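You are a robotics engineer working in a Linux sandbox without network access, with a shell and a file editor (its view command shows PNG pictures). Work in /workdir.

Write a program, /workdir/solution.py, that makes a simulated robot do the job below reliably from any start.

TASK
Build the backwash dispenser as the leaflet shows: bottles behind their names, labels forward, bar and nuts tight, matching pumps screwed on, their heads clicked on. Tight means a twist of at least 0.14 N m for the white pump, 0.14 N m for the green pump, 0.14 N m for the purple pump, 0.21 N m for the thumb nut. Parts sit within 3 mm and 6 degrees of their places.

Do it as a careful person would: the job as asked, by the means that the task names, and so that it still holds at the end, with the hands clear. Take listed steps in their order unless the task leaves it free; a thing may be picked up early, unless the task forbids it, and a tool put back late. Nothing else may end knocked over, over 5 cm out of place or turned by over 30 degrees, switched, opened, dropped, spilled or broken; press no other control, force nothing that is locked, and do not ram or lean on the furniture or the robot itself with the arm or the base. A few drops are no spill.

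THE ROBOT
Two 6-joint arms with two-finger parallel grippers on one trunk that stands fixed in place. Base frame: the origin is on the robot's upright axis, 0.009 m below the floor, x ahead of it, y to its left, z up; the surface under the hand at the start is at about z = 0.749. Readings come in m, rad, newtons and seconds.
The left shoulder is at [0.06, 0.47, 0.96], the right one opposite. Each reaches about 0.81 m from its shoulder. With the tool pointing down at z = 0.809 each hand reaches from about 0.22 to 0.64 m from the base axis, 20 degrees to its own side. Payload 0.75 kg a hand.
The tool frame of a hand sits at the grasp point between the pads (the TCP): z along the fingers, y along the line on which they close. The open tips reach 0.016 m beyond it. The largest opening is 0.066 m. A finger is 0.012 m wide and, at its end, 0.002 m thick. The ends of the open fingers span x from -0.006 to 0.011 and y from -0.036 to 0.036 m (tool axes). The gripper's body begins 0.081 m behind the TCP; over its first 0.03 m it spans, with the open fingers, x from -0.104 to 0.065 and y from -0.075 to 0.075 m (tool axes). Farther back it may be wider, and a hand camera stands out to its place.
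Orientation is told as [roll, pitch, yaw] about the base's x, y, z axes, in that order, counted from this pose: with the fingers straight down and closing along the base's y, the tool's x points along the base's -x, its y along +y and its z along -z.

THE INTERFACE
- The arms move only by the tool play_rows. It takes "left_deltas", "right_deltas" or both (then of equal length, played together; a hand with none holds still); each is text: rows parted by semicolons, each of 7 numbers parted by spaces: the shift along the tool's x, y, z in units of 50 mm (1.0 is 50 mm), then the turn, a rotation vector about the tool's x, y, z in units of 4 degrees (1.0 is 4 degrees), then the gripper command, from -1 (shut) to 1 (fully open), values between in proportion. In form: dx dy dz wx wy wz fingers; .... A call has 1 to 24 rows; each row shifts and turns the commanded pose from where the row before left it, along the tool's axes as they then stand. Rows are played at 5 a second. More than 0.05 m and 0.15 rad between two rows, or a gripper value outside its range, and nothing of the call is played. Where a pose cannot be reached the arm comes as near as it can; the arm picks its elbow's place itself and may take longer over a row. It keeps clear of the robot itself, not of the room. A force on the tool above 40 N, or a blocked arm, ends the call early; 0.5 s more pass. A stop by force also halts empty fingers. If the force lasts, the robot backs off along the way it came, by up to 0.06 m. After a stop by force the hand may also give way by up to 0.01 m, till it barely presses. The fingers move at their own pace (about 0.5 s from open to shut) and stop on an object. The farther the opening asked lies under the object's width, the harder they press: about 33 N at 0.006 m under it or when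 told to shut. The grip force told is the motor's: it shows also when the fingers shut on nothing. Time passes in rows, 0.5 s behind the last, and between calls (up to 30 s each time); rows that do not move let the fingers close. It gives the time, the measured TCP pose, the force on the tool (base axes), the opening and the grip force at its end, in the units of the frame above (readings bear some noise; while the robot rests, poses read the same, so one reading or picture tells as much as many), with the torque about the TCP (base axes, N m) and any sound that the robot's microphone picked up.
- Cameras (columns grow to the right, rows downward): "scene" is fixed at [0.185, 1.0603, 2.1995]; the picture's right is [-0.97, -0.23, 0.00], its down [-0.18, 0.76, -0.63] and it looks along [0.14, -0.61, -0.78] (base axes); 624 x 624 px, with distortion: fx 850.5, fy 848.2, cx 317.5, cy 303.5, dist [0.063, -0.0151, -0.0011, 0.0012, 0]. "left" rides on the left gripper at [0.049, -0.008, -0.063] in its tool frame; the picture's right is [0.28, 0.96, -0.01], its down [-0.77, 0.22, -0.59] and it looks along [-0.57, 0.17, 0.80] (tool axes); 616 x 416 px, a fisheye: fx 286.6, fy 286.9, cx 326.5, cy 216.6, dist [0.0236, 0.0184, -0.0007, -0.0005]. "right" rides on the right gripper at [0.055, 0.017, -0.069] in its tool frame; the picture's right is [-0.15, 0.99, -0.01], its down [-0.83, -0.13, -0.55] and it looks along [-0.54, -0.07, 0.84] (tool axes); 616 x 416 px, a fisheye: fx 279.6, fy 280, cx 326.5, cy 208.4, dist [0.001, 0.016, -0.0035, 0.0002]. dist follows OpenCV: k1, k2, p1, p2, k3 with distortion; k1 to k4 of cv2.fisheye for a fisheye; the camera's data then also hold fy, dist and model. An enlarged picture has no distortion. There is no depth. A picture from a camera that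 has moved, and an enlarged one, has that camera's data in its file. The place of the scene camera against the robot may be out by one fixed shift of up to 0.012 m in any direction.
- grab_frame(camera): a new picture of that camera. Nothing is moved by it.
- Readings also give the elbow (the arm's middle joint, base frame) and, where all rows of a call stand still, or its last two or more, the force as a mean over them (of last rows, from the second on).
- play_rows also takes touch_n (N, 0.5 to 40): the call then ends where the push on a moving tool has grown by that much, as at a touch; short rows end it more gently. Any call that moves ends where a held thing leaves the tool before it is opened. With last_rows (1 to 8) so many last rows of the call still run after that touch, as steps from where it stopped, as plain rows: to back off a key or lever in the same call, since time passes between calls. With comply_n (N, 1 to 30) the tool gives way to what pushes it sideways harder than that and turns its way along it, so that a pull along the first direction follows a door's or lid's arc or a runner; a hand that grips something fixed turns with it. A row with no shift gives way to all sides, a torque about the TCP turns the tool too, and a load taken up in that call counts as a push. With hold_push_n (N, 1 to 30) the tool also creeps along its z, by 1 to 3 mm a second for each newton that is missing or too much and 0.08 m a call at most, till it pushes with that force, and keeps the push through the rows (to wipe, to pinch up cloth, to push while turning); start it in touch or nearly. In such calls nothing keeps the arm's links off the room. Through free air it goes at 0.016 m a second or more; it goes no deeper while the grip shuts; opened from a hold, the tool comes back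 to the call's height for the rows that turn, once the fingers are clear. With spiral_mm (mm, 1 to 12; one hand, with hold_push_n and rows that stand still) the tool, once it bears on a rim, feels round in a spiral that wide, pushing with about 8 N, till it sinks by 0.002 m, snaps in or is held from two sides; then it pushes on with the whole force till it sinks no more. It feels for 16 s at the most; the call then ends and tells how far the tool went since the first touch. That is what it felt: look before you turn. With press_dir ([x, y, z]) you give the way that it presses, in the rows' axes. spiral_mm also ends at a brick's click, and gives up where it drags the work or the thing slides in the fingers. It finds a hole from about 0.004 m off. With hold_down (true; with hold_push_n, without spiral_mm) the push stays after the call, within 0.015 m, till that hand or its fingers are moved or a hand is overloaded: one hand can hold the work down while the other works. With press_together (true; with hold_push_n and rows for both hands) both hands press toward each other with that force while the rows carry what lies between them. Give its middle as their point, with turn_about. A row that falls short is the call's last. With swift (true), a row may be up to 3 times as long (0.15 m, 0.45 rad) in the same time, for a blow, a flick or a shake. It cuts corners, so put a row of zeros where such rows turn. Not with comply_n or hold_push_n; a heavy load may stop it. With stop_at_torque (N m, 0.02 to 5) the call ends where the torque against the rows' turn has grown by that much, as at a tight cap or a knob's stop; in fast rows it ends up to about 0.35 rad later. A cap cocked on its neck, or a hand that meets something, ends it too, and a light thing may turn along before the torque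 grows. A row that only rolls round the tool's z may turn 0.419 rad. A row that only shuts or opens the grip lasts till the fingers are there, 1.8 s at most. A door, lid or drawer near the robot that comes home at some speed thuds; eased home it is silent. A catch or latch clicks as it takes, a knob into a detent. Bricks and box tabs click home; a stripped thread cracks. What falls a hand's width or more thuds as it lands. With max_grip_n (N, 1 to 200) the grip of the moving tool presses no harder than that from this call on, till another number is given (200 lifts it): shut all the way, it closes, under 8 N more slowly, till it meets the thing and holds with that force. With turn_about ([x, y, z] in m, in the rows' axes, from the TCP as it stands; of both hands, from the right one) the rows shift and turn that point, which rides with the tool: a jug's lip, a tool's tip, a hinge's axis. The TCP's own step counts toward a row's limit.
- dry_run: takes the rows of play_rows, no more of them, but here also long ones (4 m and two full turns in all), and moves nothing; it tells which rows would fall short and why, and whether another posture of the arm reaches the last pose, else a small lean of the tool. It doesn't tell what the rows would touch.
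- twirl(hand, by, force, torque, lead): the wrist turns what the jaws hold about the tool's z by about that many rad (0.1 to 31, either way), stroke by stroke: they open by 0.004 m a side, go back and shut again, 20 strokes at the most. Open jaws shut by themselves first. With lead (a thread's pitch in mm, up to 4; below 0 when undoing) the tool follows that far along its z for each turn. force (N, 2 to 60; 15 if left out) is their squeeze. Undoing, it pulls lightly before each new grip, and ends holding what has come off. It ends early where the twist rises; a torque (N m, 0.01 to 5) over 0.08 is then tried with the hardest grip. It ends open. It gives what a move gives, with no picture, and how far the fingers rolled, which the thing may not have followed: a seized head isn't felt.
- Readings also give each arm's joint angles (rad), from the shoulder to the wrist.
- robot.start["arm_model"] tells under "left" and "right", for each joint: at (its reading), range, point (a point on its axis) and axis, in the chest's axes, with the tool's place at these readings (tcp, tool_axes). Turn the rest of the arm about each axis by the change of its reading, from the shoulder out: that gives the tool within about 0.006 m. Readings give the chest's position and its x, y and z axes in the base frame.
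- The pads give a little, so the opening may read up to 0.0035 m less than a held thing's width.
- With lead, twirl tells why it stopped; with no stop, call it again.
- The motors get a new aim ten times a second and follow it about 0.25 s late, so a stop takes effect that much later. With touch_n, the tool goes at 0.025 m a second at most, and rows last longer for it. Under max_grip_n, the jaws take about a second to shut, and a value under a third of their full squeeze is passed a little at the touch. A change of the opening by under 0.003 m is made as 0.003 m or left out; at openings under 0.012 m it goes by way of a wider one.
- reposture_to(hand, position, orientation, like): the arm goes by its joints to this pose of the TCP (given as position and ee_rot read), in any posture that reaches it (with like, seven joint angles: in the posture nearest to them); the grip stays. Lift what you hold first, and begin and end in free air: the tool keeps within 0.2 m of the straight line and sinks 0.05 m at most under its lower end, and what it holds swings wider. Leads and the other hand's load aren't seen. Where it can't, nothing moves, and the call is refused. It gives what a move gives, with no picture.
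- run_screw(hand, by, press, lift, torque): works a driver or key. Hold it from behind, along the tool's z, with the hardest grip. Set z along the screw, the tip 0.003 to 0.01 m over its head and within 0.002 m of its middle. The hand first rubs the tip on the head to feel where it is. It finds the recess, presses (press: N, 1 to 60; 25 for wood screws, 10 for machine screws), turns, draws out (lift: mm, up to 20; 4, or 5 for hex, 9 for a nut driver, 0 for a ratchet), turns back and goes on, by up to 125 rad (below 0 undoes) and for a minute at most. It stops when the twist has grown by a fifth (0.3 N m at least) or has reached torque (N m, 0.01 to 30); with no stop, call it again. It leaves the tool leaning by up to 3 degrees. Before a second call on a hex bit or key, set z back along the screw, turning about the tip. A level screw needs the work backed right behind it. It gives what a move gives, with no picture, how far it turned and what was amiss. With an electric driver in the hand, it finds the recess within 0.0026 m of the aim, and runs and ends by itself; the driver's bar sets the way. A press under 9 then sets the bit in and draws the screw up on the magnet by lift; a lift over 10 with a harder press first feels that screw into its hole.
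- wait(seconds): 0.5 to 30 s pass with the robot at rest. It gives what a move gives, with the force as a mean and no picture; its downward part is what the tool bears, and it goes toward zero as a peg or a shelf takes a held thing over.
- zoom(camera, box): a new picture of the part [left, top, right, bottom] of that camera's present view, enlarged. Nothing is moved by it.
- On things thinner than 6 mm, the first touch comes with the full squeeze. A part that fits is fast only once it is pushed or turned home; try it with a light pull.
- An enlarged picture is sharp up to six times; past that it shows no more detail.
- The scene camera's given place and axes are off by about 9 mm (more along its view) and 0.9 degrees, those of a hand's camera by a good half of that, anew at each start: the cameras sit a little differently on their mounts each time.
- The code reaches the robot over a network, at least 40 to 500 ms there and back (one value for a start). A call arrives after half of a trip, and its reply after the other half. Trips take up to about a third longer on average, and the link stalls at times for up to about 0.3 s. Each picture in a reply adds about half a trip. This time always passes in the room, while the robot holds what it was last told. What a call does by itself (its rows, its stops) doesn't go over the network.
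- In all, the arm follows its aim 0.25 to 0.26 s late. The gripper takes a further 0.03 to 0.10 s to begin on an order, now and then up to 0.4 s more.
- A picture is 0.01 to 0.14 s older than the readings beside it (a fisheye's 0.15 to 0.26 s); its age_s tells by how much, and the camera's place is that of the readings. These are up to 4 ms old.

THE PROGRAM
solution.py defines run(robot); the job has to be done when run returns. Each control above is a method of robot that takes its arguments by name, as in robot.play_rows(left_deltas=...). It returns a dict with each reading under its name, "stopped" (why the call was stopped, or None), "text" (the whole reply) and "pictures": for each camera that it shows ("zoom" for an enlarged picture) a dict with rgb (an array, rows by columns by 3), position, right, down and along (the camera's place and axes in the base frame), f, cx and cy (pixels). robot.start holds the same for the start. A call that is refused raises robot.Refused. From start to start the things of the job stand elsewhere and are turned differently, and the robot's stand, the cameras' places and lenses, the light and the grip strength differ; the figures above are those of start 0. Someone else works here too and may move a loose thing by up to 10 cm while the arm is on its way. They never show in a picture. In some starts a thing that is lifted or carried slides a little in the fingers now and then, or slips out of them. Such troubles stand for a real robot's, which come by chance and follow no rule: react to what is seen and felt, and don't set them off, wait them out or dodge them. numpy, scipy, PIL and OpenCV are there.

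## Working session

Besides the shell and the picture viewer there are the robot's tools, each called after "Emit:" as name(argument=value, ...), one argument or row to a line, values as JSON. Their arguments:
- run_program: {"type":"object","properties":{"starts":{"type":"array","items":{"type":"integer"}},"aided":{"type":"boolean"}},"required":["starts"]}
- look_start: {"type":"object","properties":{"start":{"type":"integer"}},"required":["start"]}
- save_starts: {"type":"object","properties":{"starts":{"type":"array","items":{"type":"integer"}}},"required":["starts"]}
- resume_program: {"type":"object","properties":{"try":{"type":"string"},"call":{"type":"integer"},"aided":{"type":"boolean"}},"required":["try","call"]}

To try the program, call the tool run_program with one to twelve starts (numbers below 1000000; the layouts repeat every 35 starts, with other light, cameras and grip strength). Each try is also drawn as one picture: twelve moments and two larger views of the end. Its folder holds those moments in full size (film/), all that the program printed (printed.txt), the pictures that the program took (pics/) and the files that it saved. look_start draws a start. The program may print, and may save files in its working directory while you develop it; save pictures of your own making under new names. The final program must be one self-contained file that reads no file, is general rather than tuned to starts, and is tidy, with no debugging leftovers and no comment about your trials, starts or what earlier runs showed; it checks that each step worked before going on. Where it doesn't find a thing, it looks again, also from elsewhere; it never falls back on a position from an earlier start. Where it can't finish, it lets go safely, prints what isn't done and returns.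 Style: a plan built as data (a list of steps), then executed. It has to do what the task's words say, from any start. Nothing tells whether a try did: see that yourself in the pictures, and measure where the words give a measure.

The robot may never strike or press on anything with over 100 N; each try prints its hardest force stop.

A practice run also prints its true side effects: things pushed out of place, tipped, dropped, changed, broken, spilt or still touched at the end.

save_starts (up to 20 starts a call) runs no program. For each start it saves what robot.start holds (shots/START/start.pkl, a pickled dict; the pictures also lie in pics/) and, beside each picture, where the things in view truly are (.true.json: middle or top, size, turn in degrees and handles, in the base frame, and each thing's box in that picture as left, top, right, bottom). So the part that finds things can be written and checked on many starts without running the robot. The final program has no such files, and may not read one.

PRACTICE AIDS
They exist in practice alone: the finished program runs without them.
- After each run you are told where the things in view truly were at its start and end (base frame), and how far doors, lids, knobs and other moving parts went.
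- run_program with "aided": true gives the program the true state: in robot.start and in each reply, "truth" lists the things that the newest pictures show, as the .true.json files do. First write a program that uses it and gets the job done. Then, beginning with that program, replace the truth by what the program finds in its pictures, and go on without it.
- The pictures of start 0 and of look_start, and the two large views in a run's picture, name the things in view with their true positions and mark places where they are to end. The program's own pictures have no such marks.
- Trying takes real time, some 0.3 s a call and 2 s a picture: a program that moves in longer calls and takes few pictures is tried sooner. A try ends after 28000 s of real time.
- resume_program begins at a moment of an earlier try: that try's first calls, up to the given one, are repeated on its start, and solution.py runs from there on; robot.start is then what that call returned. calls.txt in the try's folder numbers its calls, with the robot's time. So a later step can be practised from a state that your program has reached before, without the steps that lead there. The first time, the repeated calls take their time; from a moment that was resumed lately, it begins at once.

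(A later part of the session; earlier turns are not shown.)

Emit:
run_program(
  starts=[1,2,4,8,13,15,6,21,34,17,18,19],
  aided=true,
)

```text
start 1: the program ran to its end; ended at 2606 s after 1483 calls; force stops 0; side effects: none; picture: runs/051_start1/film.png
truly, at the start (base frame, m): dispenser base middle [0.495, -0.051, 0.798], turned 15.0 degrees; white shampoo bottle middle [0.656, 0.163, 0.797], turned -56.0 degrees; green conditioner bottle middle [0.557, 0.375, 0.797], turned -100.0 degrees; purple toner bottle middle [0.511, 0.252, 0.797], turned -167.0 degrees; locking bar middle [0.427, 0.215, 0.752], turned 90.0 degrees; white pump middle [0.582, -0.284, 0.813], turned -144.0 degrees; white pump head middle [0.446, -0.264, 0.748], turned -98.0 degrees; green pump middle [0.542, -0.237, 0.813], turned -65.0 degrees; green pump head middle [0.385, -0.514, 0.748], turned -93.0 degrees; purple pump middle [0.622, -0.332, 0.813], turned 78.0 degrees; purple pump head middle [0.412, -0.315, 0.748], turned -125.0 degrees; thumb nut middle [0.32, -0.282, 0.745], turned 22.0 degrees; thumb nut middle [0.362, -0.393, 0.745], turned -84.0 degrees; bar rest middle [0.424, 0.215, 0.743], turned -90.0 degrees; pump stand middle [0.582, -0.284, 0.788], turned -50.0 degrees
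truly, at the end (base frame, m): dispenser base middle [0.352, -0.046, 0.798], turned 93.0 degrees; white shampoo bottle middle [0.356, -0.12, 0.809], turned 93.0 degrees; green conditioner bottle middle [0.353, -0.045, 0.809], turned 92.0 degrees; purple toner bottle middle [0.349, 0.029, 0.809], turned 93.0 degrees; locking bar middle [0.353, -0.045, 0.844], turned -87.0 degrees; white pump middle [0.356, -0.12, 0.837], turned -110.0 degrees; white pump head middle [0.367, -0.12, 0.903], turned 95.0 degrees; green pump middle [0.353, -0.045, 0.837], turned -48.0 degrees; green pump head middle [0.363, -0.045, 0.904], turned 91.0 degrees; purple pump middle [0.606, -0.261, 0.754], turned 13.0 degrees; purple pump head middle [0.412, -0.315, 0.748], turned -125.0 degrees; thumb nut middle [0.346, 0.092, 0.86], turned -30.0 degrees; thumb nut middle [0.359, -0.184, 0.86], turned 1.0 degrees
('GIVEUP', <<run_path>.Thing object at 0x7ffaa2e75fd0>)

start 2: the program ran to its end; ended at 1970 s after 1294 calls; force stops 0; side effects: bw pump white on the floor; picture: runs/051_start2/film.png
truly, at the start (base frame, m): dispenser base middle [0.565, -0.034, 0.808], turned -97.0 degrees; green conditioner bottle middle [0.631, 0.4, 0.807], turned -58.0 degrees; purple toner bottle middle [0.594, 0.206, 0.807], turned -94.0 degrees; locking bar middle [0.387, 0.265, 0.763], turned -84.0 degrees; white pump middle [0.594, -0.43, 0.823], turned -61.0 degrees; white pump head middle [0.408, -0.378, 0.759], turned -49.0 degrees; green pump middle [0.666, -0.332, 0.823], turned 122.0 degrees; green pump head middle [0.585, -0.254, 0.759], turned 73.0 degrees; purple pump middle [0.63, -0.381, 0.823], turned 79.0 degrees; purple pump head middle [0.408, -0.465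, 0.759], turned 84.0 degrees; thumb nut middle [0.482, -0.217, 0.756], turned -89.0 degrees; thumb nut middle [0.376, -0.226, 0.756], turned -72.0 degrees; pump stand middle [0.63, -0.381, 0.798], turned -126.0 degrees; bar rest middle [0.382, 0.262, 0.755], turned -95.0 degrees
truly, at the end (base frame, m): dispenser base middle [0.362, -0.05, 0.808], turned -88.0 degrees; white shampoo bottle middle [0.361, 0.023, 0.819], turned -88.0 degrees; green conditioner bottle middle [0.363, -0.049, 0.819], turned -88.0 degrees; purple toner bottle middle [0.365, -0.123, 0.819], turned -88.0 degrees; locking bar middle [0.362, -0.05, 0.853], turned -89.0 degrees; white pump head middle [0.408, -0.378, 0.759], turned -49.0 degrees; green pump middle [0.363, -0.049, 0.846], turned 151.0 degrees; green pump head middle [0.352, -0.05, 0.912], turned -89.0 degrees; purple pump middle [0.365, -0.123, 0.846], turned 119.0 degrees; purple pump head middle [0.354, -0.123, 0.911], turned -89.0 degrees; thumb nut middle [0.366, -0.185, 0.869], turned -33.0 degrees; thumb nut middle [0.358, 0.086, 0.869], turned -161.0 degrees
('GIVEUP', <<run_path>.Thing object at 0x7f898bf8fc50>)

start 4: the program ran to its end; ended at 1802 s after 989 calls; force stops 0; side effects: bw bar was dropped, not set down; picture: runs/051_start4/film.png
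truly, at the start (base frame, m): dispenser base middle [0.481, 0.128, 0.79], turned -74.0 degrees; white shampoo bottle middle [0.491, 0.441, 0.788], turned 144.0 degrees; green conditioner bottle middle [0.406, 0.513, 0.788], turned -59.0 degrees; purple toner bottle middle [0.39, 0.389, 0.788], turned -121.0 degrees; locking bar middle [0.287, 0.307, 0.746], turned 87.0 degrees; white pump middle [0.559, -0.177, 0.804], turned -80.0 degrees; white pump head middle [0.484, -0.228, 0.741], turned -96.0 degrees; green pump middle [0.574, -0.296, 0.804], turned -81.0 degrees; green pump head middle [0.434, -0.149, 0.741], turned -59.0 degrees; purple pump middle [0.567, -0.236, 0.804], turned -95.0 degrees; purple pump head middle [0.361, -0.301, 0.741], turned 60.0 degrees; thumb nut middle [0.369, -0.033, 0.738], turned -50.0 degrees; thumb nut middle [0.315, -0.131, 0.738], turned -71.0 degrees; bar rest middle [0.289, 0.307, 0.737], turned -98.0 degrees; pump stand middle [0.567, -0.236, 0.78], turned -83.0 degrees
truly, at the end (base frame, m): dispenser base middle [0.318, -0.048, 0.79], turned -117.0 degrees; white shampoo bottle middle [0.351, 0.017, 0.8], turned -117.0 degrees; green conditioner bottle middle [0.319, -0.049, 0.8], turned -117.0 degrees; purple toner bottle middle [0.286, -0.112, 0.8], turned -115.0 degrees; locking bar middle [0.247, -0.024, 0.734], turned -121.0 degrees; white pump middle [0.559, -0.177, 0.804], turned -80.0 degrees; white pump head middle [0.484, -0.228, 0.741], turned -96.0 degrees; green pump middle [0.574, -0.296, 0.804], turned -81.0 degrees; green pump head middle [0.434, -0.149, 0.741], turned -59.0 degrees; purple pump middle [0.567, -0.236, 0.804], turned -95.0 degrees; purple pump head middle [0.361, -0.301, 0.741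], turned 60.0 degrees; thumb nut middle [0.417, -0.203, 0.738], turned -110.0 degrees; thumb nut middle [0.367, -0.202, 0.738], turned -42.0 degrees
('Stopped: too many tries went wrong. Not done: lay the locking bar on; screw thumb nut 1 tight; screw thumb n

start 8: the program ran to its end; ended at 3283 s after 1784 calls; force stops 0; side effects: bw head purple on the floor; picture: runs/051_start8/film.png
truly, at the start (base frame, m): dispenser base middle [0.574, -0.103, 0.814], turned 80.0 degrees; white shampoo bottle middle [0.639, 0.249, 0.812], turned -42.0 degrees; green conditioner bottle middle [0.486, 0.232, 0.812], turned 148.0 degrees; purple toner bottle middle [0.54, 0.136, 0.812], turned -111.0 degrees; locking bar middle [0.4, 0.135, 0.763], turned 99.0 degrees; white pump middle [0.62, -0.465, 0.83], turned 10.0 degrees; white pump head middle [0.422, -0.391, 0.76], turned -121.0 degrees; green pump middle [0.634, -0.333, 0.83], turned 143.0 degrees; green pump head middle [0.539, -0.346, 0.76], turned 113.0 degrees; purple pump middle [0.627, -0.399, 0.83], turned -150.0 degrees; purple pump head middle [0.426, -0.464, 0.76], turned 105.0 degrees; thumb nut middle [0.457, -0.312, 0.756], turned -101.0 degrees; thumb nut middle [0.374, -0.224, 0.756], turned -86.0 degrees; bar rest middle [0.404, 0.132, 0.754], turned -67.0 degrees
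truly, at the end (base frame, m): dispenser base middle [0.378, -0.11, 0.814], turned 94.0 degrees; white shampoo bottle middle [0.384, -0.191, 0.825], turned 94.0 degrees; green conditioner bottle middle [0.378, -0.109, 0.825], turned 94.0 degrees; purple toner bottle middle [0.372, -0.031, 0.825], turned 95.0 degrees; locking bar middle [0.377, -0.109, 0.863], turned -86.0 degrees; white pump middle [0.384, -0.191, 0.854], turned 7.0 degrees; white pump head middle [0.396, -0.19, 0.926], turned 94.0 degrees; green pump middle [0.378, -0.109, 0.854], turned -47.0 degrees; green pump head middle [0.389, -0.109, 0.926], turned 95.0 degrees; purple pump middle [0.372, -0.031, 0.854], turned 70.0 degrees; purple pump head middle [0.186, -0.835, 0.018], turned -6.0 degrees; thumb nut middle [0.366, 0.038, 0.879], turned -146.0 degrees; thumb nut middle [0.389, -0.258, 0.879], turned -77.0 degrees
('GIVEUP', <<run_path>.Thing object at 0x7f6f6c3c90d0>)

start 13: the program ran to its end; ended at 2311 s after 1398 calls; force stops 0; side effects: none; picture: runs/051_start13/film.png
truly, at the start (base frame, m): dispenser base middle [0.599, -0.063, 0.804], turned -54.0 degrees; white shampoo bottle middle [0.675, 0.171, 0.803], turned -118.0 degrees; green conditioner bottle middle [0.686, 0.255, 0.803], turned -133.0 degrees; purple toner bottle middle [0.615, 0.307, 0.803], turned -145.0 degrees; locking bar middle [0.528, 0.295, 0.762], turned -60.0 degrees; white pump middle [0.628, -0.33, 0.818], turned -129.0 degrees; white pump head middle [0.498, -0.312, 0.757], turned -128.0 degrees; green pump middle [0.615, -0.274, 0.818], turned 105.0 degrees; green pump head middle [0.444, -0.293, 0.757], turned 129.0 degrees; purple pump middle [0.641, -0.386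, 0.818], turned -29.0 degrees; purple pump head middle [0.344, -0.403, 0.757], turned -8.0 degrees; thumb nut middle [0.34, -0.201, 0.754], turned -94.0 degrees; thumb nut middle [0.367, -0.32, 0.754], turned -101.0 degrees; pump stand middle [0.628, -0.33, 0.794], turned -77.0 degrees; bar rest middle [0.526, 0.297, 0.754], turned -93.0 degrees
truly, at the end (base frame, m): dispenser base middle [0.353, -0.037, 0.804], turned -96.0 degrees; white shampoo bottle middle [0.36, 0.032, 0.814], turned -96.0 degrees; green conditioner bottle middle [0.354, -0.037, 0.814], turned -95.0 degrees; purple toner bottle middle [0.346, -0.107, 0.814], turned -96.0 degrees; locking bar middle [0.353, -0.037, 0.846], turned -96.0 degrees; white pump middle [0.36, 0.032, 0.839], turned 57.0 degrees; white pump head middle [0.351, 0.033, 0.903], turned -94.0 degrees; green pump middle [0.354, -0.037, 0.839], turned 134.0 degrees; green pump head middle [0.344, -0.036, 0.903], turned -95.0 degrees; purple pump middle [0.346, -0.107, 0.839], turned 15.0 degrees; purple pump head middle [0.336, -0.106, 0.902], turned -96.0 degrees; thumb nut middle [0.34, -0.165, 0.861], turned -48.0 degrees; thumb nut middle [0.367, 0.091, 0.861], turned 11.0 degrees

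start 15: the program ran to its end; ended at 2714 s after 1658 calls; force stops 0; side effects: none; picture: runs/051_start15/film.png
truly, at the start (base frame, m): dispenser base middle [0.504, 0.116, 0.802], turned -177.0 degrees; white shampoo bottle middle [0.656, 0.399, 0.8], turned -103.0 degrees; green conditioner bottle middle [0.5, 0.3, 0.8], turned -11.0 degrees; purple toner bottle middle [0.544, 0.416, 0.8], turned -69.0 degrees; locking bar middle [0.419, 0.417, 0.753], turned -106.0 degrees; white pump middle [0.678, -0.082, 0.817], turned -4.0 degrees; white pump head middle [0.637, -0.302, 0.749], turned -154.0 degrees; green pump middle [0.662, -0.21, 0.817], turned -123.0 degrees; green pump head middle [0.407, -0.095, 0.749], turned -95.0 degrees; purple pump middle [0.67, -0.146, 0.817], turned 3.0 degrees; purple pump head middle [0.517, -0.034, 0.749], turned 33.0 degrees; thumb nut middle [0.503, -0.29, 0.746], turned -139.0 degrees; thumb nut middle [0.383, -0.225, 0.746], turned -81.0 degrees; bar rest middle [0.421, 0.413, 0.744], turned -106.0 degrees; pump stand middle [0.67, -0.146, 0.791], turned -97.0 degrees
truly, at the end (base frame, m): dispenser base middle [0.379, -0.018, 0.802], turned -81.0 degrees; white shampoo bottle middle [0.367, 0.06, 0.813], turned -82.0 degrees; green conditioner bottle middle [0.378, -0.017, 0.813], turned -81.0 degrees; purple toner bottle middle [0.391, -0.095, 0.813], turned -82.0 degrees; locking bar middle [0.379, -0.018, 0.849], turned -82.0 degrees; white pump middle [0.367, 0.06, 0.841], turned -2.0 degrees; white pump head middle [0.356, 0.058, 0.911], turned -80.0 degrees; green pump middle [0.378, -0.017, 0.841], turned -62.0 degrees; green pump head middle [0.367, -0.019, 0.911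], turned -80.0 degrees; purple pump middle [0.391, -0.095, 0.841], turned 94.0 degrees; purple pump head middle [0.38, -0.097, 0.909], turned -78.0 degrees; thumb nut middle [0.401, -0.161, 0.865], turned 88.0 degrees; thumb nut middle [0.357, 0.125, 0.865], turned -124.0 degrees

start 6: the program ran to its end; ended at 3731 s after 2057 calls; force stops 0; side effects: none; picture: runs/051_start6/film.png
truly, at the start (base frame, m): dispenser base middle [0.421, 0.0, 0.791], turned -38.0 degrees; white shampoo bottle middle [0.56, 0.285, 0.789], turned -22.0 degrees; green conditioner bottle middle [0.565, 0.392, 0.789], turned -101.0 degrees; purple toner bottle middle [0.487, 0.183, 0.789], turned -178.0 degrees; locking bar middle [0.325, 0.376, 0.746], turned -96.0 degrees; white pump middle [0.542, -0.26, 0.805], turned 93.0 degrees; white pump head middle [0.246, -0.364, 0.742], turned -112.0 degrees; green pump middle [0.513, -0.378, 0.805], turned 100.0 degrees; green pump head middle [0.372, -0.231, 0.742], turned 127.0 degrees; purple pump middle [0.527, -0.319, 0.805], turned -147.0 degrees; purple pump head middle [0.292, -0.328, 0.742], turned -73.0 degrees; thumb nut middle [0.266, -0.18, 0.738], turned 133.0 degrees; thumb nut middle [0.259, -0.267, 0.738], turned -106.0 degrees; pump stand middle [0.527, -0.319, 0.78], turned -104.0 degrees; bar rest middle [0.321, 0.371, 0.737], turned -90.0 degrees; leaflet middle [0.733, 0.034, 0.868], turned -85.0 degrees
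truly, at the end (base frame, m): dispenser base middle [0.386, -0.033, 0.791], turned -58.0 degrees; white shampoo bottle middle [0.348, 0.029, 0.801], turned -58.0 degrees; green conditioner bottle middle [0.386, -0.034, 0.801], turned -58.0 degrees; purple toner bottle middle [0.425, -0.096, 0.801], turned -58.0 degrees; locking bar middle [0.387, -0.034, 0.835], turned -59.0 degrees; white pump middle [0.348, 0.029, 0.828], turned 128.0 degrees; white pump head middle [0.339, 0.023, 0.893], turned -58.0 degrees; green pump middle [0.386, -0.034, 0.828], turned 37.0 degrees; green pump head middle [0.377, -0.039, 0.893], turned -58.0 degrees; purple pump middle [0.425, -0.096, 0.828], turned -132.0 degrees; purple pump head middle [0.416, -0.102, 0.892], turned -57.0 degrees; thumb nut middle [0.457, -0.148, 0.851], turned 41.0 degrees; thumb nut middle [0.315, 0.082, 0.851], turned -106.0 degrees

start 21: the program ran to its end; ended at 2122 s after 1411 calls; force stops 0; side effects: none; picture: runs/051_start21/film.png
truly, at the start (base frame, m): dispenser base middle [0.436, -0.011, 0.797], turned -162.0 degrees; white shampoo bottle middle [0.635, 0.226, 0.796], turned -113.0 degrees; green conditioner bottle middle [0.573, 0.139, 0.796], turned 119.0 degrees; purple toner bottle middle [0.626, 0.325, 0.796], turned -97.0 degrees; locking bar middle [0.383, 0.273, 0.752], turned 87.0 degrees; white pump middle [0.454, -0.34, 0.812], turned -90.0 degrees; white pump head middle [0.33, -0.319, 0.747], turned 105.0 degrees; green pump middle [0.446, -0.402, 0.812], turned 110.0 degrees; green pump head middle [0.271, -0.231, 0.747], turned -26.0 degrees; purple pump middle [0.463, -0.279, 0.812], turned -23.0 degrees; purple pump head middle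 [0.361, -0.272, 0.747], turned 75.0 degrees; thumb nut middle [0.415, -0.154, 0.744], turned -65.0 degrees; thumb nut middle [0.263, -0.429, 0.744], turned -133.0 degrees; pump stand middle [0.454, -0.34, 0.787], turned -98.0 degrees; bar rest middle [0.385, 0.277, 0.743], turned -87.0 degrees
truly, at the end (base frame, m): dispenser base middle [0.293, -0.042, 0.797], turned -92.0 degrees; white shampoo bottle middle [0.295, 0.033, 0.808], turned -92.0 degrees; green conditioner bottle middle [0.293, -0.042, 0.808], turned -91.0 degrees; purple toner bottle middle [0.292, -0.116, 0.808], turned -92.0 degrees; locking bar middle [0.292, -0.043, 0.843], turned -92.0 degrees; white pump middle [0.295, 0.033, 0.835], turned -38.0 degrees; white pump head middle [0.284, 0.033, 0.902], turned -91.0 degrees; green pump middle [0.293, -0.042, 0.835], turned 101.0 degrees; green pump head middle [0.282, -0.042, 0.902], turned -92.0 degrees; purple pump middle [0.292, -0.116, 0.835], turned 5.0 degrees; purple pump head middle [0.28, -0.117, 0.901], turned -91.0 degrees; thumb nut middle [0.289, -0.18, 0.859], turned -36.0 degrees; thumb nut middle [0.297, 0.095, 0.859], turned 172.0 degrees

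start 34: the program ran to its end; ended at 2382 s after 1399 calls; force stops 1, the hardest at 41 N; side effects: none; picture: runs/051_start34/film.png
truly, at the start (base frame, m): dispenser base middle [0.493, -0.002, 0.792], turned -96.0 degrees; white shampoo bottle middle [0.562, 0.223, 0.791], turned 65.0 degrees; green conditioner bottle middle [0.596, 0.327, 0.791], turned 103.0 degrees; purple toner bottle middle [0.552, 0.423, 0.791], turned -69.0 degrees; locking bar middle [0.419, 0.19, 0.747], turned 84.0 degrees; white pump middle [0.556, -0.296, 0.807], turned -177.0 degrees; white pump head middle [0.449, -0.28, 0.743], turned -85.0 degrees; green pump middle [0.612, -0.406, 0.807], turned 6.0 degrees; green pump head middle [0.449, -0.223, 0.743], turned -101.0 degrees; purple pump middle [0.584, -0.351, 0.807], turned 17.0 degrees; purple pump head middle [0.332, -0.348, 0.743], turned -159.0 degrees; thumb nut middle [0.346, -0.158, 0.74], turned -63.0 degrees; thumb nut middle [0.285, -0.287, 0.74], turned -104.0 degrees; bar rest middle [0.417, 0.188, 0.738], turned -103.0 degrees; pump stand middle [0.584, -0.351, 0.782], turned -63.0 degrees
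truly, at the end (base frame, m): dispenser base middle [0.327, -0.02, 0.792], turned -94.0 degrees; white shampoo bottle middle [0.333, 0.054, 0.803], turned -94.0 degrees; green conditioner bottle middle [0.327, -0.02, 0.803], turned -94.0 degrees; purple toner bottle middle [0.322, -0.095, 0.803], turned -94.0 degrees; locking bar middle [0.327, -0.021, 0.837], turned 86.0 degrees; white pump middle [0.333, 0.054, 0.83], turned -143.0 degrees; white pump head middle [0.323, 0.055, 0.896], turned -94.0 degrees; green pump middle [0.327, -0.02, 0.83], turned 54.0 degrees; green pump head middle [0.317, -0.019, 0.896], turned -94.0 degrees; purple pump middle [0.322, -0.095, 0.83], turned 59.0 degrees; purple pump head middle [0.311, -0.094, 0.895], turned -93.0 degrees; thumb nut middle [0.318, -0.156, 0.854], turned -59.0 degrees; thumb nut middle [0.337, 0.116, 0.854], turned -160.0 degrees

start 17: the program ran to its end; ended at 1988 s after 1319 calls; force stops 0; side effects: bw pump green on the floor; picture: runs/051_start17/film.png
truly, at the start (base frame, m): dispenser base middle [0.587, -0.038, 0.81], turned 80.0 degrees; white shampoo bottle middle [0.577, 0.368, 0.809], turned -76.0 degrees; green conditioner bottle middle [0.65, 0.295, 0.809], turned -112.0 degrees; purple toner bottle middle [0.545, 0.201, 0.809], turned 105.0 degrees; locking bar middle [0.464, 0.236, 0.762], turned -112.0 degrees; white pump middle [0.606, -0.421, 0.826], turned -96.0 degrees; white pump head middle [0.353, -0.162, 0.758], turned -33.0 degrees; green pump middle [0.652, -0.375, 0.826], turned -80.0 degrees; green pump head middle [0.445, -0.405, 0.758], turned -133.0 degrees; purple pump middle [0.698, -0.328, 0.826], turned -167.0 degrees; purple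 pump head middle [0.367, -0.327, 0.758], turned -83.0 degrees; thumb nut middle [0.412, -0.193, 0.754], turned -105.0 degrees; thumb nut middle [0.407, -0.268, 0.754], turned -76.0 degrees; bar rest middle [0.463, 0.232, 0.753], turned -95.0 degrees; pump stand middle [0.652, -0.375, 0.799], turned -135.0 degrees
truly, at the end (base frame, m): dispenser base middle [0.377, -0.016, 0.81], turned 95.0 degrees; white shampoo bottle middle [0.384, -0.096, 0.822], turned 96.0 degrees; green conditioner bottle middle [0.376, -0.017, 0.822], turned 95.0 degrees; purple toner bottle middle [0.37, 0.063, 0.822], turned 95.0 degrees; locking bar middle [0.376, -0.017, 0.858], turned 95.0 degrees; white pump middle [0.384, -0.096, 0.85], turned -13.0 degrees; white pump head middle [0.395, -0.095, 0.92], turned 94.0 degrees; green pump head middle [0.445, -0.405, 0.758], turned -133.0 degrees; purple pump middle [0.37, 0.063, 0.85], turned -117.0 degrees; purple pump head middle [0.38, 0.068, 0.92], turned 119.0 degrees; thumb nut middle [0.39, -0.161, 0.876], turned -69.0 degrees; thumb nut middle [0.364, 0.128, 0.876], turned -161.0 degrees
('GIVEUP', <<run_path>.Thing object at 0x7f71f3d932f0>)

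start 18: the program ran to its end; ended at 2483 s after 1409 calls; force stops 0; side effects: none; picture: runs/051_start18/film.png
truly, at the start (base frame, m): dispenser base middle [0.481, -0.073, 0.793], turned 164.0 degrees; white shampoo bottle middle [0.622, 0.25, 0.792], turned -111.0 degrees; green conditioner bottle middle [0.535, 0.328, 0.792], turned -12.0 degrees; purple toner bottle middle [0.492, 0.142, 0.792], turned -70.0 degrees; locking bar middle [0.347, 0.284, 0.751], turned -68.0 degrees; white pump middle [0.569, -0.323, 0.807], turned 78.0 degrees; white pump head middle [0.438, -0.489, 0.747], turned 24.0 degrees; green pump middle [0.597, -0.435, 0.807], turned -126.0 degrees; green pump head middle [0.436, -0.239, 0.747], turned 120.0 degrees; purple pump middle [0.583, -0.379, 0.807], turned 102.0 degrees; purple pump head middle [0.46, -0.419, 0.747], turned -117.0 degrees; thumb nut middle [0.305, -0.234, 0.744], turned 77.0 degrees; thumb nut middle [0.343, -0.278, 0.744], turned -37.0 degrees; bar rest middle [0.352, 0.281, 0.743], turned -56.0 degrees; pump stand middle [0.583, -0.379, 0.784], turned -76.0 degrees; leaflet middle [0.782, -0.009, 0.867], turned -76.0 degrees
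truly, at the end (base frame, m): dispenser base middle [0.324, -0.021, 0.793], turned 108.0 degrees; white shampoo bottle middle [0.345, -0.087, 0.803], turned 108.0 degrees; green conditioner bottle middle [0.324, -0.02, 0.803], turned 108.0 degrees; purple toner bottle middle [0.302, 0.046, 0.803], turned 108.0 degrees; locking bar middle [0.323, -0.021, 0.835], turned -72.0 degrees; white pump middle [0.345, -0.087, 0.828], turned 68.0 degrees; white pump head middle [0.355, -0.084, 0.889], turned 107.0 degrees; green pump middle [0.324, -0.02, 0.828], turned -62.0 degrees; green pump head middle [0.334, -0.017, 0.89], turned 107.0 degrees; purple pump middle [0.302, 0.046, 0.828], turned 151.0 degrees; purple pump head middle [0.311, 0.049, 0.892], turned 111.0 degrees; thumb nut middle [0.364, -0.142, 0.851], turned 35.0 degrees; thumb nut middle [0.284, 0.1, 0.851], turned -78.0 degrees

start 19: the program ran to its end; ended at 6885 s after 3005 calls; force stops 2, the hardest at 43 N; side effects: none; picture: runs/051_start19/film.png
truly, at the start (base frame, m): dispenser base middle [0.465, 0.002, 0.806], turned -178.0 degrees; white shampoo bottle middle [0.528, 0.271, 0.805], turned -124.0 degrees; green conditioner bottle middle [0.48, 0.112, 0.805], turned -148.0 degrees; purple toner bottle middle [0.593, 0.332, 0.805], turned -107.0 degrees; locking bar middle [0.361, 0.313, 0.759], turned 114.0 degrees; white pump middle [0.584, -0.293, 0.822], turned 131.0 degrees; white pump head middle [0.519, -0.165, 0.755], turned -32.0 degrees; green pump middle [0.589, -0.356, 0.822], turned 163.0 degrees; green pump head middle [0.388, -0.212, 0.755], turned -91.0 degrees; purple pump middle [0.594, -0.42, 0.822], turned 49.0 degrees; purple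 pump head middle [0.341, -0.362, 0.755], turned -120.0 degrees; thumb nut middle [0.311, -0.111, 0.751], turned -101.0 degrees; thumb nut middle [0.461, -0.315, 0.751], turned -83.0 degrees; bar rest middle [0.362, 0.315, 0.75], turned -61.0 degrees; leaflet middle [0.761, 0.038, 0.879], turned -80.0 degrees
truly, at the end (base frame, m): dispenser base middle [0.321, -0.029, 0.806], turned -77.0 degrees; white shampoo bottle middle [0.301, 0.044, 0.819], turned -77.0 degrees; green conditioner bottle middle [0.32, -0.03, 0.817], turned -77.0 degrees; purple toner bottle middle [0.338, -0.104, 0.817], turned -77.0 degrees; locking bar middle [0.319, -0.03, 0.863], turned -76.0 degrees; white pump middle [0.3, 0.043, 0.846], turned -145.0 degrees; white pump head middle [0.287, 0.038, 0.916], turned -76.0 degrees; green pump middle [0.32, -0.03, 0.844], turned 136.0 degrees; green pump head middle [0.309, -0.033, 0.913], turned -77.0 degrees; purple pump middle [0.338, -0.104, 0.844], turned 110.0 degrees; purple pump head middle [0.326, -0.107, 0.912], turned -77.0 degrees; thumb nut middle [0.353, -0.168, 0.87], turned -117.0 degrees; thumb nut middle [0.464, 0.131, 0.751], turned 24.0 degrees
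('GIVEUP', <<run_path>.Thing object at 0x7f752aaf5ef0>)
```

```bash
cd /workdir && cat sumlog.py && cat lg && python3 sumlog.py 051 | cut -c1-170 | head -150
```

```text
import sys,glob,re,numpy as np
for d in sorted(glob.glob('/workdir/runs/%s_start*'%sys.argv[1]),key=lambda d:int(d.split('start')[-1])):
    L=[re.sub(' +',' ',l.rstrip()) for l in open(d+'/log.txt')]
    J=[l for l in L if ' J ' in l]; bad=[]
    for l in J:
        n=l.split(' J ')[1].split(' [')[0]; v=np.array(l.split('[')[1].split(']')[0].split(),float); y,t=map(float,l.split(']')[1].split()); k=n.split()[-1]
        x=min(abs(abs(v[0])-a) for a in ((138,) if k=='nut' else (0,) if k=='bar' else (0,75)))
        yy=abs((y+90)%180-90) if k=='bar' else abs(y) if k in('bottle','head') else 0
        if x>2 or abs(v[1]+(11.2 if k=='head' else 0))>2 or abs(v[2])>1.7 or yy>3 or t>3: bad.append('%s %s y%d t%d'%(k,v,y,t))
    steps=[l for l in L if 'STEP' in l]
    print('==',d.split('start')[-1],L[-1].split()[0],steps[-1].split('STEP')[1][:40] if steps else '','J%d'%len(J),'BAD %d %s'%(len(bad),bad[:1] if len(bad)>3 else bad) if bad else 'ok')
    seen={}
    for l in L:
        l=re.sub(r'stops so far[^|]*\|? ?|; the commanded.*|stopped in row \d+ | Setback','',l)
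        if re.search(sys.argv[2] if len(sys.argv)>2 else r'EXC|MOVED|Error|!! (?!\(\w+ hand\): the torque|heard: snap).',l): a,b=l.split(' ',1); seen.setdefault(b[:90],[]).append(a.split('/')[0])
    for b,a in list(seen.items())[:9]: print('   ',','.join(a[:5]),b)
#!/bin/bash
# lg run start from to [grep]
awk -F/ -v a=$3 -v b=$4 '$1>=a && $1<=b' /workdir/runs/$1_start$2/log.txt | grep -v 'stops so far[^|]*$' | sed -E 's/ +/ /g; s/\[ /[/g; s/ \]/]/g; s/stops so far[^|]*\| //; s/; the commanded.*//; s/^([0-9]+)\/[0-9]+/\1/' | grep -E "${5:-.}" | cut -c1-${W:-190} | head -${N:-40}
== 1 1483/2606  15 click the purple head on cpu429 J12 BAD 8 ['head [-74.7 -11.1  12.3] y2 t1']
    89,699 EXC the bar slipped out of the fingers
    287 EXC the white bottle slipped out of the fingers
    496 EXC the green bottle slipped out of the fingers
    698 !! (left hand): the held thing left the tool
    708 MOVED green conditioner bottle [-5. 0. 2.] yaw 0.0 tilt 6 since 685
    708 MOVED purple toner bottle [-6. 0. 2.] yaw -1.0 tilt 6 since 685
    730 MOVED green conditioner bottle [ 5. -1. -2.] yaw 0.0 tilt 0 since 714
    730 MOVED purple toner bottle [ 5. 0. -2.] yaw 1.0 tilt 0 since 714
    767 !! the right tool went since the first touch: [-0.0002, 0.0005, -0.0044]
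== 2 1294/1970  15 click the purple head on cpu208 J12 BAD 8 ['head [ 334.8   35.1 -143.4] y39 t0']
    93 EXC the bar slipped out of the fingers
    179 EXC the nut slipped out of the fingers
    758 !! heard: thud
    760 EXC the white pump slipped out of the fingers
    1004 EXC in recover Failed the white pump is nowhere to be seen
    1039 EXC the green pump slipped out of the fingers
== 4 989/1794  7 lay the locking bar on cpu164 J12 BAD 9 ['bar [  11.2  -76.6 -102.8] y-4 t0']
    99,192 EXC the nut slipped out of the fingers
    520 !! heard: thud
    522 EXC the purple bottle slipped out of the fingers
    780 EXC the bar slipped out of the fingers
    829,857,883,909,935 EXC the fingers can't get at the bar
== 6 2057/3731  15 click the purple head on cpu923 J12 BAD 8 ['head [-73.8 -10.4  12.7] y0 t3']
    124 EXC the green head slipped out of the fingers
    196 !! the right wrist leant on something, up to 10 N
    197 !! the right wrist leant on something, up to 11 N
    198 !! the right wrist leant on something, up to 17 N
    199 !! the right wrist leant on something, up to 16 N
    200 !! the right wrist leant on something, up to 7 N
    201 EXC in recover something is in the way of the green head
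    204 MOVED white pump [10. -2. 0.] yaw -3.0 tilt 0 since 194
    204 MOVED green pump [5. 0. 0.] yaw -3.0 tilt 0 since 194
== 8 1784/3252  15 click the purple head on cpu462 J12 BAD 8 ['head [-75.5 -11.5  12.2] y0 t2']
    72 MOVED white pump head [-23. 86. 0.] yaw -4.0 tilt 0 since 67
    91 EXC the nut slipped out of the fingers
    163 EXC something is in the way of the white head
    401 !! (right hand): the held thing left the tool
    752 EXC the green bottle slipped out of the fingers
    1155 EXC the white pump slipped out of the fingers
    1263,1386 !! heard: thud
    1265 EXC the green pump slipped out of the fingers
    1388 EXC the purple pump slipped out of the fingers
== 13 1398/2310  15 click the purple head on cpu244 J12 BAD 8 ['head [-74.5 -10.   14.4] y2 t4']
    256 EXC the white bottle slipped out of the fingers
    583,758,887 !! heard: thud
    585 EXC the bar slipped out of the fingers
    760 EXC the nut slipped out of the fingers
    889 EXC the white pump slipped out of the fingers
    976 EXC in recover the white pump is not where it was
    1109 EXC the green pump slipped out of the fingers
== 15 1658/2713  15 click the purple head on cpu408 J12 BAD 8 ['head [-75.3 -10.4  12.3] y1 t2']
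    90 EXC the green head slipped out of the fingers
    197 EXC the nut slipped out of the fingers
    251 EXC the purple head slipped out of the fingers
    692 EXC the bar slipped out of the fingers
    845 MOVED purple toner bottle [-6. -2. 0.] yaw -1.0 tilt 0 since 826
    891 !! heard: thud
    894 EXC the nut doesn't sit right
    1230 EXC the white pump won't go in
== 17 1319/1987  15 click the purple head on cpu148 J12 BAD 8 ['head [-76.1 -10.5  11.7] y-1 t2']
    824 EXC the white pump slipped out of the fingers
    932,934 !! heard: thud
    934 EXC the green pump slipped out of the fingers
    1120 EXC in recover Failed the green pump is nowhere to be seen
== 18 1409/2482  15 click the purple head on cpu460 J12 BAD 8 ['head [-75.1 -10.8  12.4] y-1 t2']
    430,611,739,974 !! heard: thud
    432,613 EXC the nut slipped out of the fingers
    741 EXC the white pump slipped out of the fingers
    976 EXC the white head slipped out of the fingers
    1126 EXC the green head slipped out of the fingers
    1319 EXC the purple head slipped out of the fingers
== 19 3005/6885  15 click the purple head on cpu1684 J12 BAD 10 ['bar [ 0.5 -2.1 20.2] y1 t5']
    90 EXC the green head slipped out of the fingers
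    190 EXC in recover the green head doesn't lie in the fingers as it should
    206,322 EXC in recover the green head didn't stay where it was put
    374,863,1448,1572,2891 !! heard: thud
    376,1047 EXC the nut slipped out of the fingers
    586 !! (right hand): the held thing left the tool
    865 EXC the bar slipped out of the fingers
    1286 EXC the white pump slipped out of the fingers
    1450 EXC the green pump slipped out of the fingers
== 21 1411/2122  15 click the purple head on cpu405 J12 BAD 8 ['head [-74.9 -11.6  13.9] y1 t2']
    508 EXC the bar slipped out of the fingers
    784 EXC the green pump slipped out of the fingers
    956 EXC the white head slipped out of the fingers
    1198 !! heard: thud
    1200 EXC the purple head slipped out of the fingers
== 34 1399/2382  15 click the purple head on cpu456 J12 BAD 8 ['head [-75.3  -9.3  12. ] y0 t1']
    143 EXC the bar slipped out of the fingers
    211 !! (left hand): the force on the tool passed its limit at 41 N (the readings are from afte
    615,889,1132 !! heard: thud
    617 EXC the nut slipped out of the fingers
    891 EXC the white head slipped out of the fingers
    1134 EXC the green head slipped out of the fingers
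```

```bash
cd /workdir && for s in 1 4 19 8 6; do echo "== $s"; grep -E 'EXC|GIVEUP|SWEEP|DROP|STEP' runs/051_start$s/log.txt | sed -E 's/ +/ /g; s/^([0-9]+)\/[0-9]+/\1/; s/Setback//' | grep -v STEP | cut -c1-130 | tail -32; done; grep -c ALT runs/051_start*/log.txt
```

```text
== 1
87 DROP bar [426.8 213.1 773.2]
89 EXC  the bar slipped out of the fingers
285 DROP white bottle [445.2 -44.6 884.6]
287 EXC  the white bottle slipped out of the fingers
494 DROP green bottle [558.3 375.3 887.5]
496 EXC  the green bottle slipped out of the fingers
699 EXC  the bar slipped out of the fingers
793 DROP nut [ 367.4 -390.9 789. ]
795 EXC  the nut slipped out of the fingers
892 DROP nut [ 322.3 -281.2 789.3]
894 EXC  the nut slipped out of the fingers
1107 DROP purple pump [ 554.6 -187. 995.4]
1109 EXC  the purple pump slipped out of the fingers
1152 EXC in recover  the fingers can't get at the purple pump
1178 EXC in recover  the fingers can't get at the purple pump
1204 EXC in recover  the fingers can't get at the purple pump
1230 EXC in recover  the fingers can't get at the purple pump
1256 EXC in recover  the fingers can't get at the purple pump
1282 EXC in recover  the fingers can't get at the purple pump
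1308 EXC in recover  the fingers can't get at the purple pump
1308 GIVEUP screw the purple pump tight too many tries went wrong purple pump
1309 GIVEUP truth T[ 606 -261 754] y13 t90
1331 DROP white head [ 458.8 -265.4 869.3]
1333 EXC  the white head slipped out of the fingers
== 4
97 DROP nut [ 320.2 -125.2 777.4]
99 EXC  the nut slipped out of the fingers
190 DROP nut [370. -29.1 827.5]
192 EXC  the nut slipped out of the fingers
520 DROP purple bottle [ 410.9 280.2 1033.1]
522 EXC  the purple bottle slipped out of the fingers
778 DROP bar [350.1 16.4 894.8]
780 EXC  the bar slipped out of the fingers
829 EXC  the fingers can't get at the bar
857 EXC  the fingers can't get at the bar
883 EXC  the fingers can't get at the bar
909 EXC  the fingers can't get at the bar
935 EXC  the fingers can't get at the bar
961 EXC  the fingers can't get at the bar
987 EXC  the fingers can't get at the bar
987 GIVEUP lay the locking bar on too many tries went wrong bar
988 GIVEUP truth T[247 -24 734] y-121 t0
== 19
88 DROP green head [ 419.2 -220. 801.2]
90 EXC  the green head slipped out of the fingers
190 EXC in recover  the green head doesn't lie in the fingers as it should
206 EXC in recover  the green head didn't stay where it was put
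322 EXC in recover  the green head didn't stay where it was put
374 DROP nut [ 471.1 -220.5 849.2]
376 EXC  the nut slipped out of the fingers
863 DROP bar [362.4 309.7 925.3]
865 EXC  the bar slipped out of the fingers
1045 DROP nut [420.2 -63.2 878. ]
1047 EXC  the nut slipped out of the fingers
1284 DROP white pump [ 580.9 -291.4 1001.3]
1286 EXC  the white pump slipped out of the fingers
1448 DROP green pump [ 292.2 -8.2 1006.7]
1450 EXC  the green pump slipped out of the fingers
1572 DROP purple pump [ 544.9 -310.4 1055.8]
1574 EXC  the purple pump slipped out of the fingers
1650 EXC in recover  the purple pump didn't stay where it was put
1847 DROP white head [303.8 47.2 956.8]
1849 EXC  the white head slipped out of the fingers
1931 EXC in recover  the fingers can't get at the white head
2124 EXC in recover  the fingers can't get at the white head
2275 EXC in recover  the fingers can't get at the white head
2425 EXC in recover  the fingers can't get at the white head
2605 EXC in recover  the fingers can't get at the white head
2809 EXC in recover  the fingers can't get at the white head
2896 EXC in recover  the white head is not where it was
2896 GIVEUP click the white head on too many tries went wrong white head
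2897 GIVEUP truth T[287 39 916] y-76 t2
== 8
89 DROP nut [ 494.3 -392.3 853.6]
91 EXC  the nut slipped out of the fingers
158 DROP white head [ 497.7 -399.2 786. ]
163 EXC  something is in the way of the white head
750 DROP green bottle [494.3 229.7 966.6]
752 EXC  the green bottle slipped out of the fingers
1153 DROP white pump [ 620.7 -466.3 960.8]
1155 EXC  the white pump slipped out of the fingers
1263 DROP green pump [ 368.4 -190.7 1054.6]
1265 EXC  the green pump slipped out of the fingers
1386 DROP purple pump [ 369.6 -110. 1051.9]
1388 EXC  the purple pump slipped out of the fingers
1559 DROP green head [ 540.2 -348.5 920.8]
1561 EXC  the green head slipped out of the fingers
1670 DROP purple head [ 453.9 -172.6 991.1]
1672 EXC  the purple head slipped out of the fingers
1782 EXC in recover Failed the purple head is nowhere to be seen
1782 GIVEUP click the purple head on the purple head is nowhere to be seen purple head
1783 GIVEUP truth T[ 186 -835 18] y-6 t85
== 6
122 DROP green head [ 361.5 -236.7 826.6]
124 EXC  the green head slipped out of the fingers
201 EXC in recover  something is in the way of the green head
598 DROP bar [376.3 214.9 826.8]
600 EXC  the bar slipped out of the fingers
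729 DROP nut [ 344.4 -142.3 890.8]
731 EXC  the nut slipped out of the fingers
880 EXC in recover  the nut didn't stay where it was put
1063 DROP nut [355.2 4.7 909.2]
1065 EXC  the nut slipped out of the fingers
1218 EXC in recover  the nut didn't stay where it was put
1535 DROP green pump [ 498.8 -268.6 993.1]
1537 EXC  the green pump slipped out of the fingers
1741 DROP white head [ 250.6 -366.9 828.1]
1743 EXC  the white head slipped out of the fingers
runs/051_start1/log.txt:2
runs/051_start13/log.txt:5
runs/051_start15/log.txt:14
runs/051_start17/log.txt:7
runs/051_start18/log.txt:9
runs/051_start19/log.txt:14
runs/051_start2/log.txt:5
runs/051_start21/log.txt:10
runs/051_start34/log.txt:11
runs/051_start4/log.txt:2
runs/051_start6/log.txt:13
runs/051_start8/log.txt:10
```

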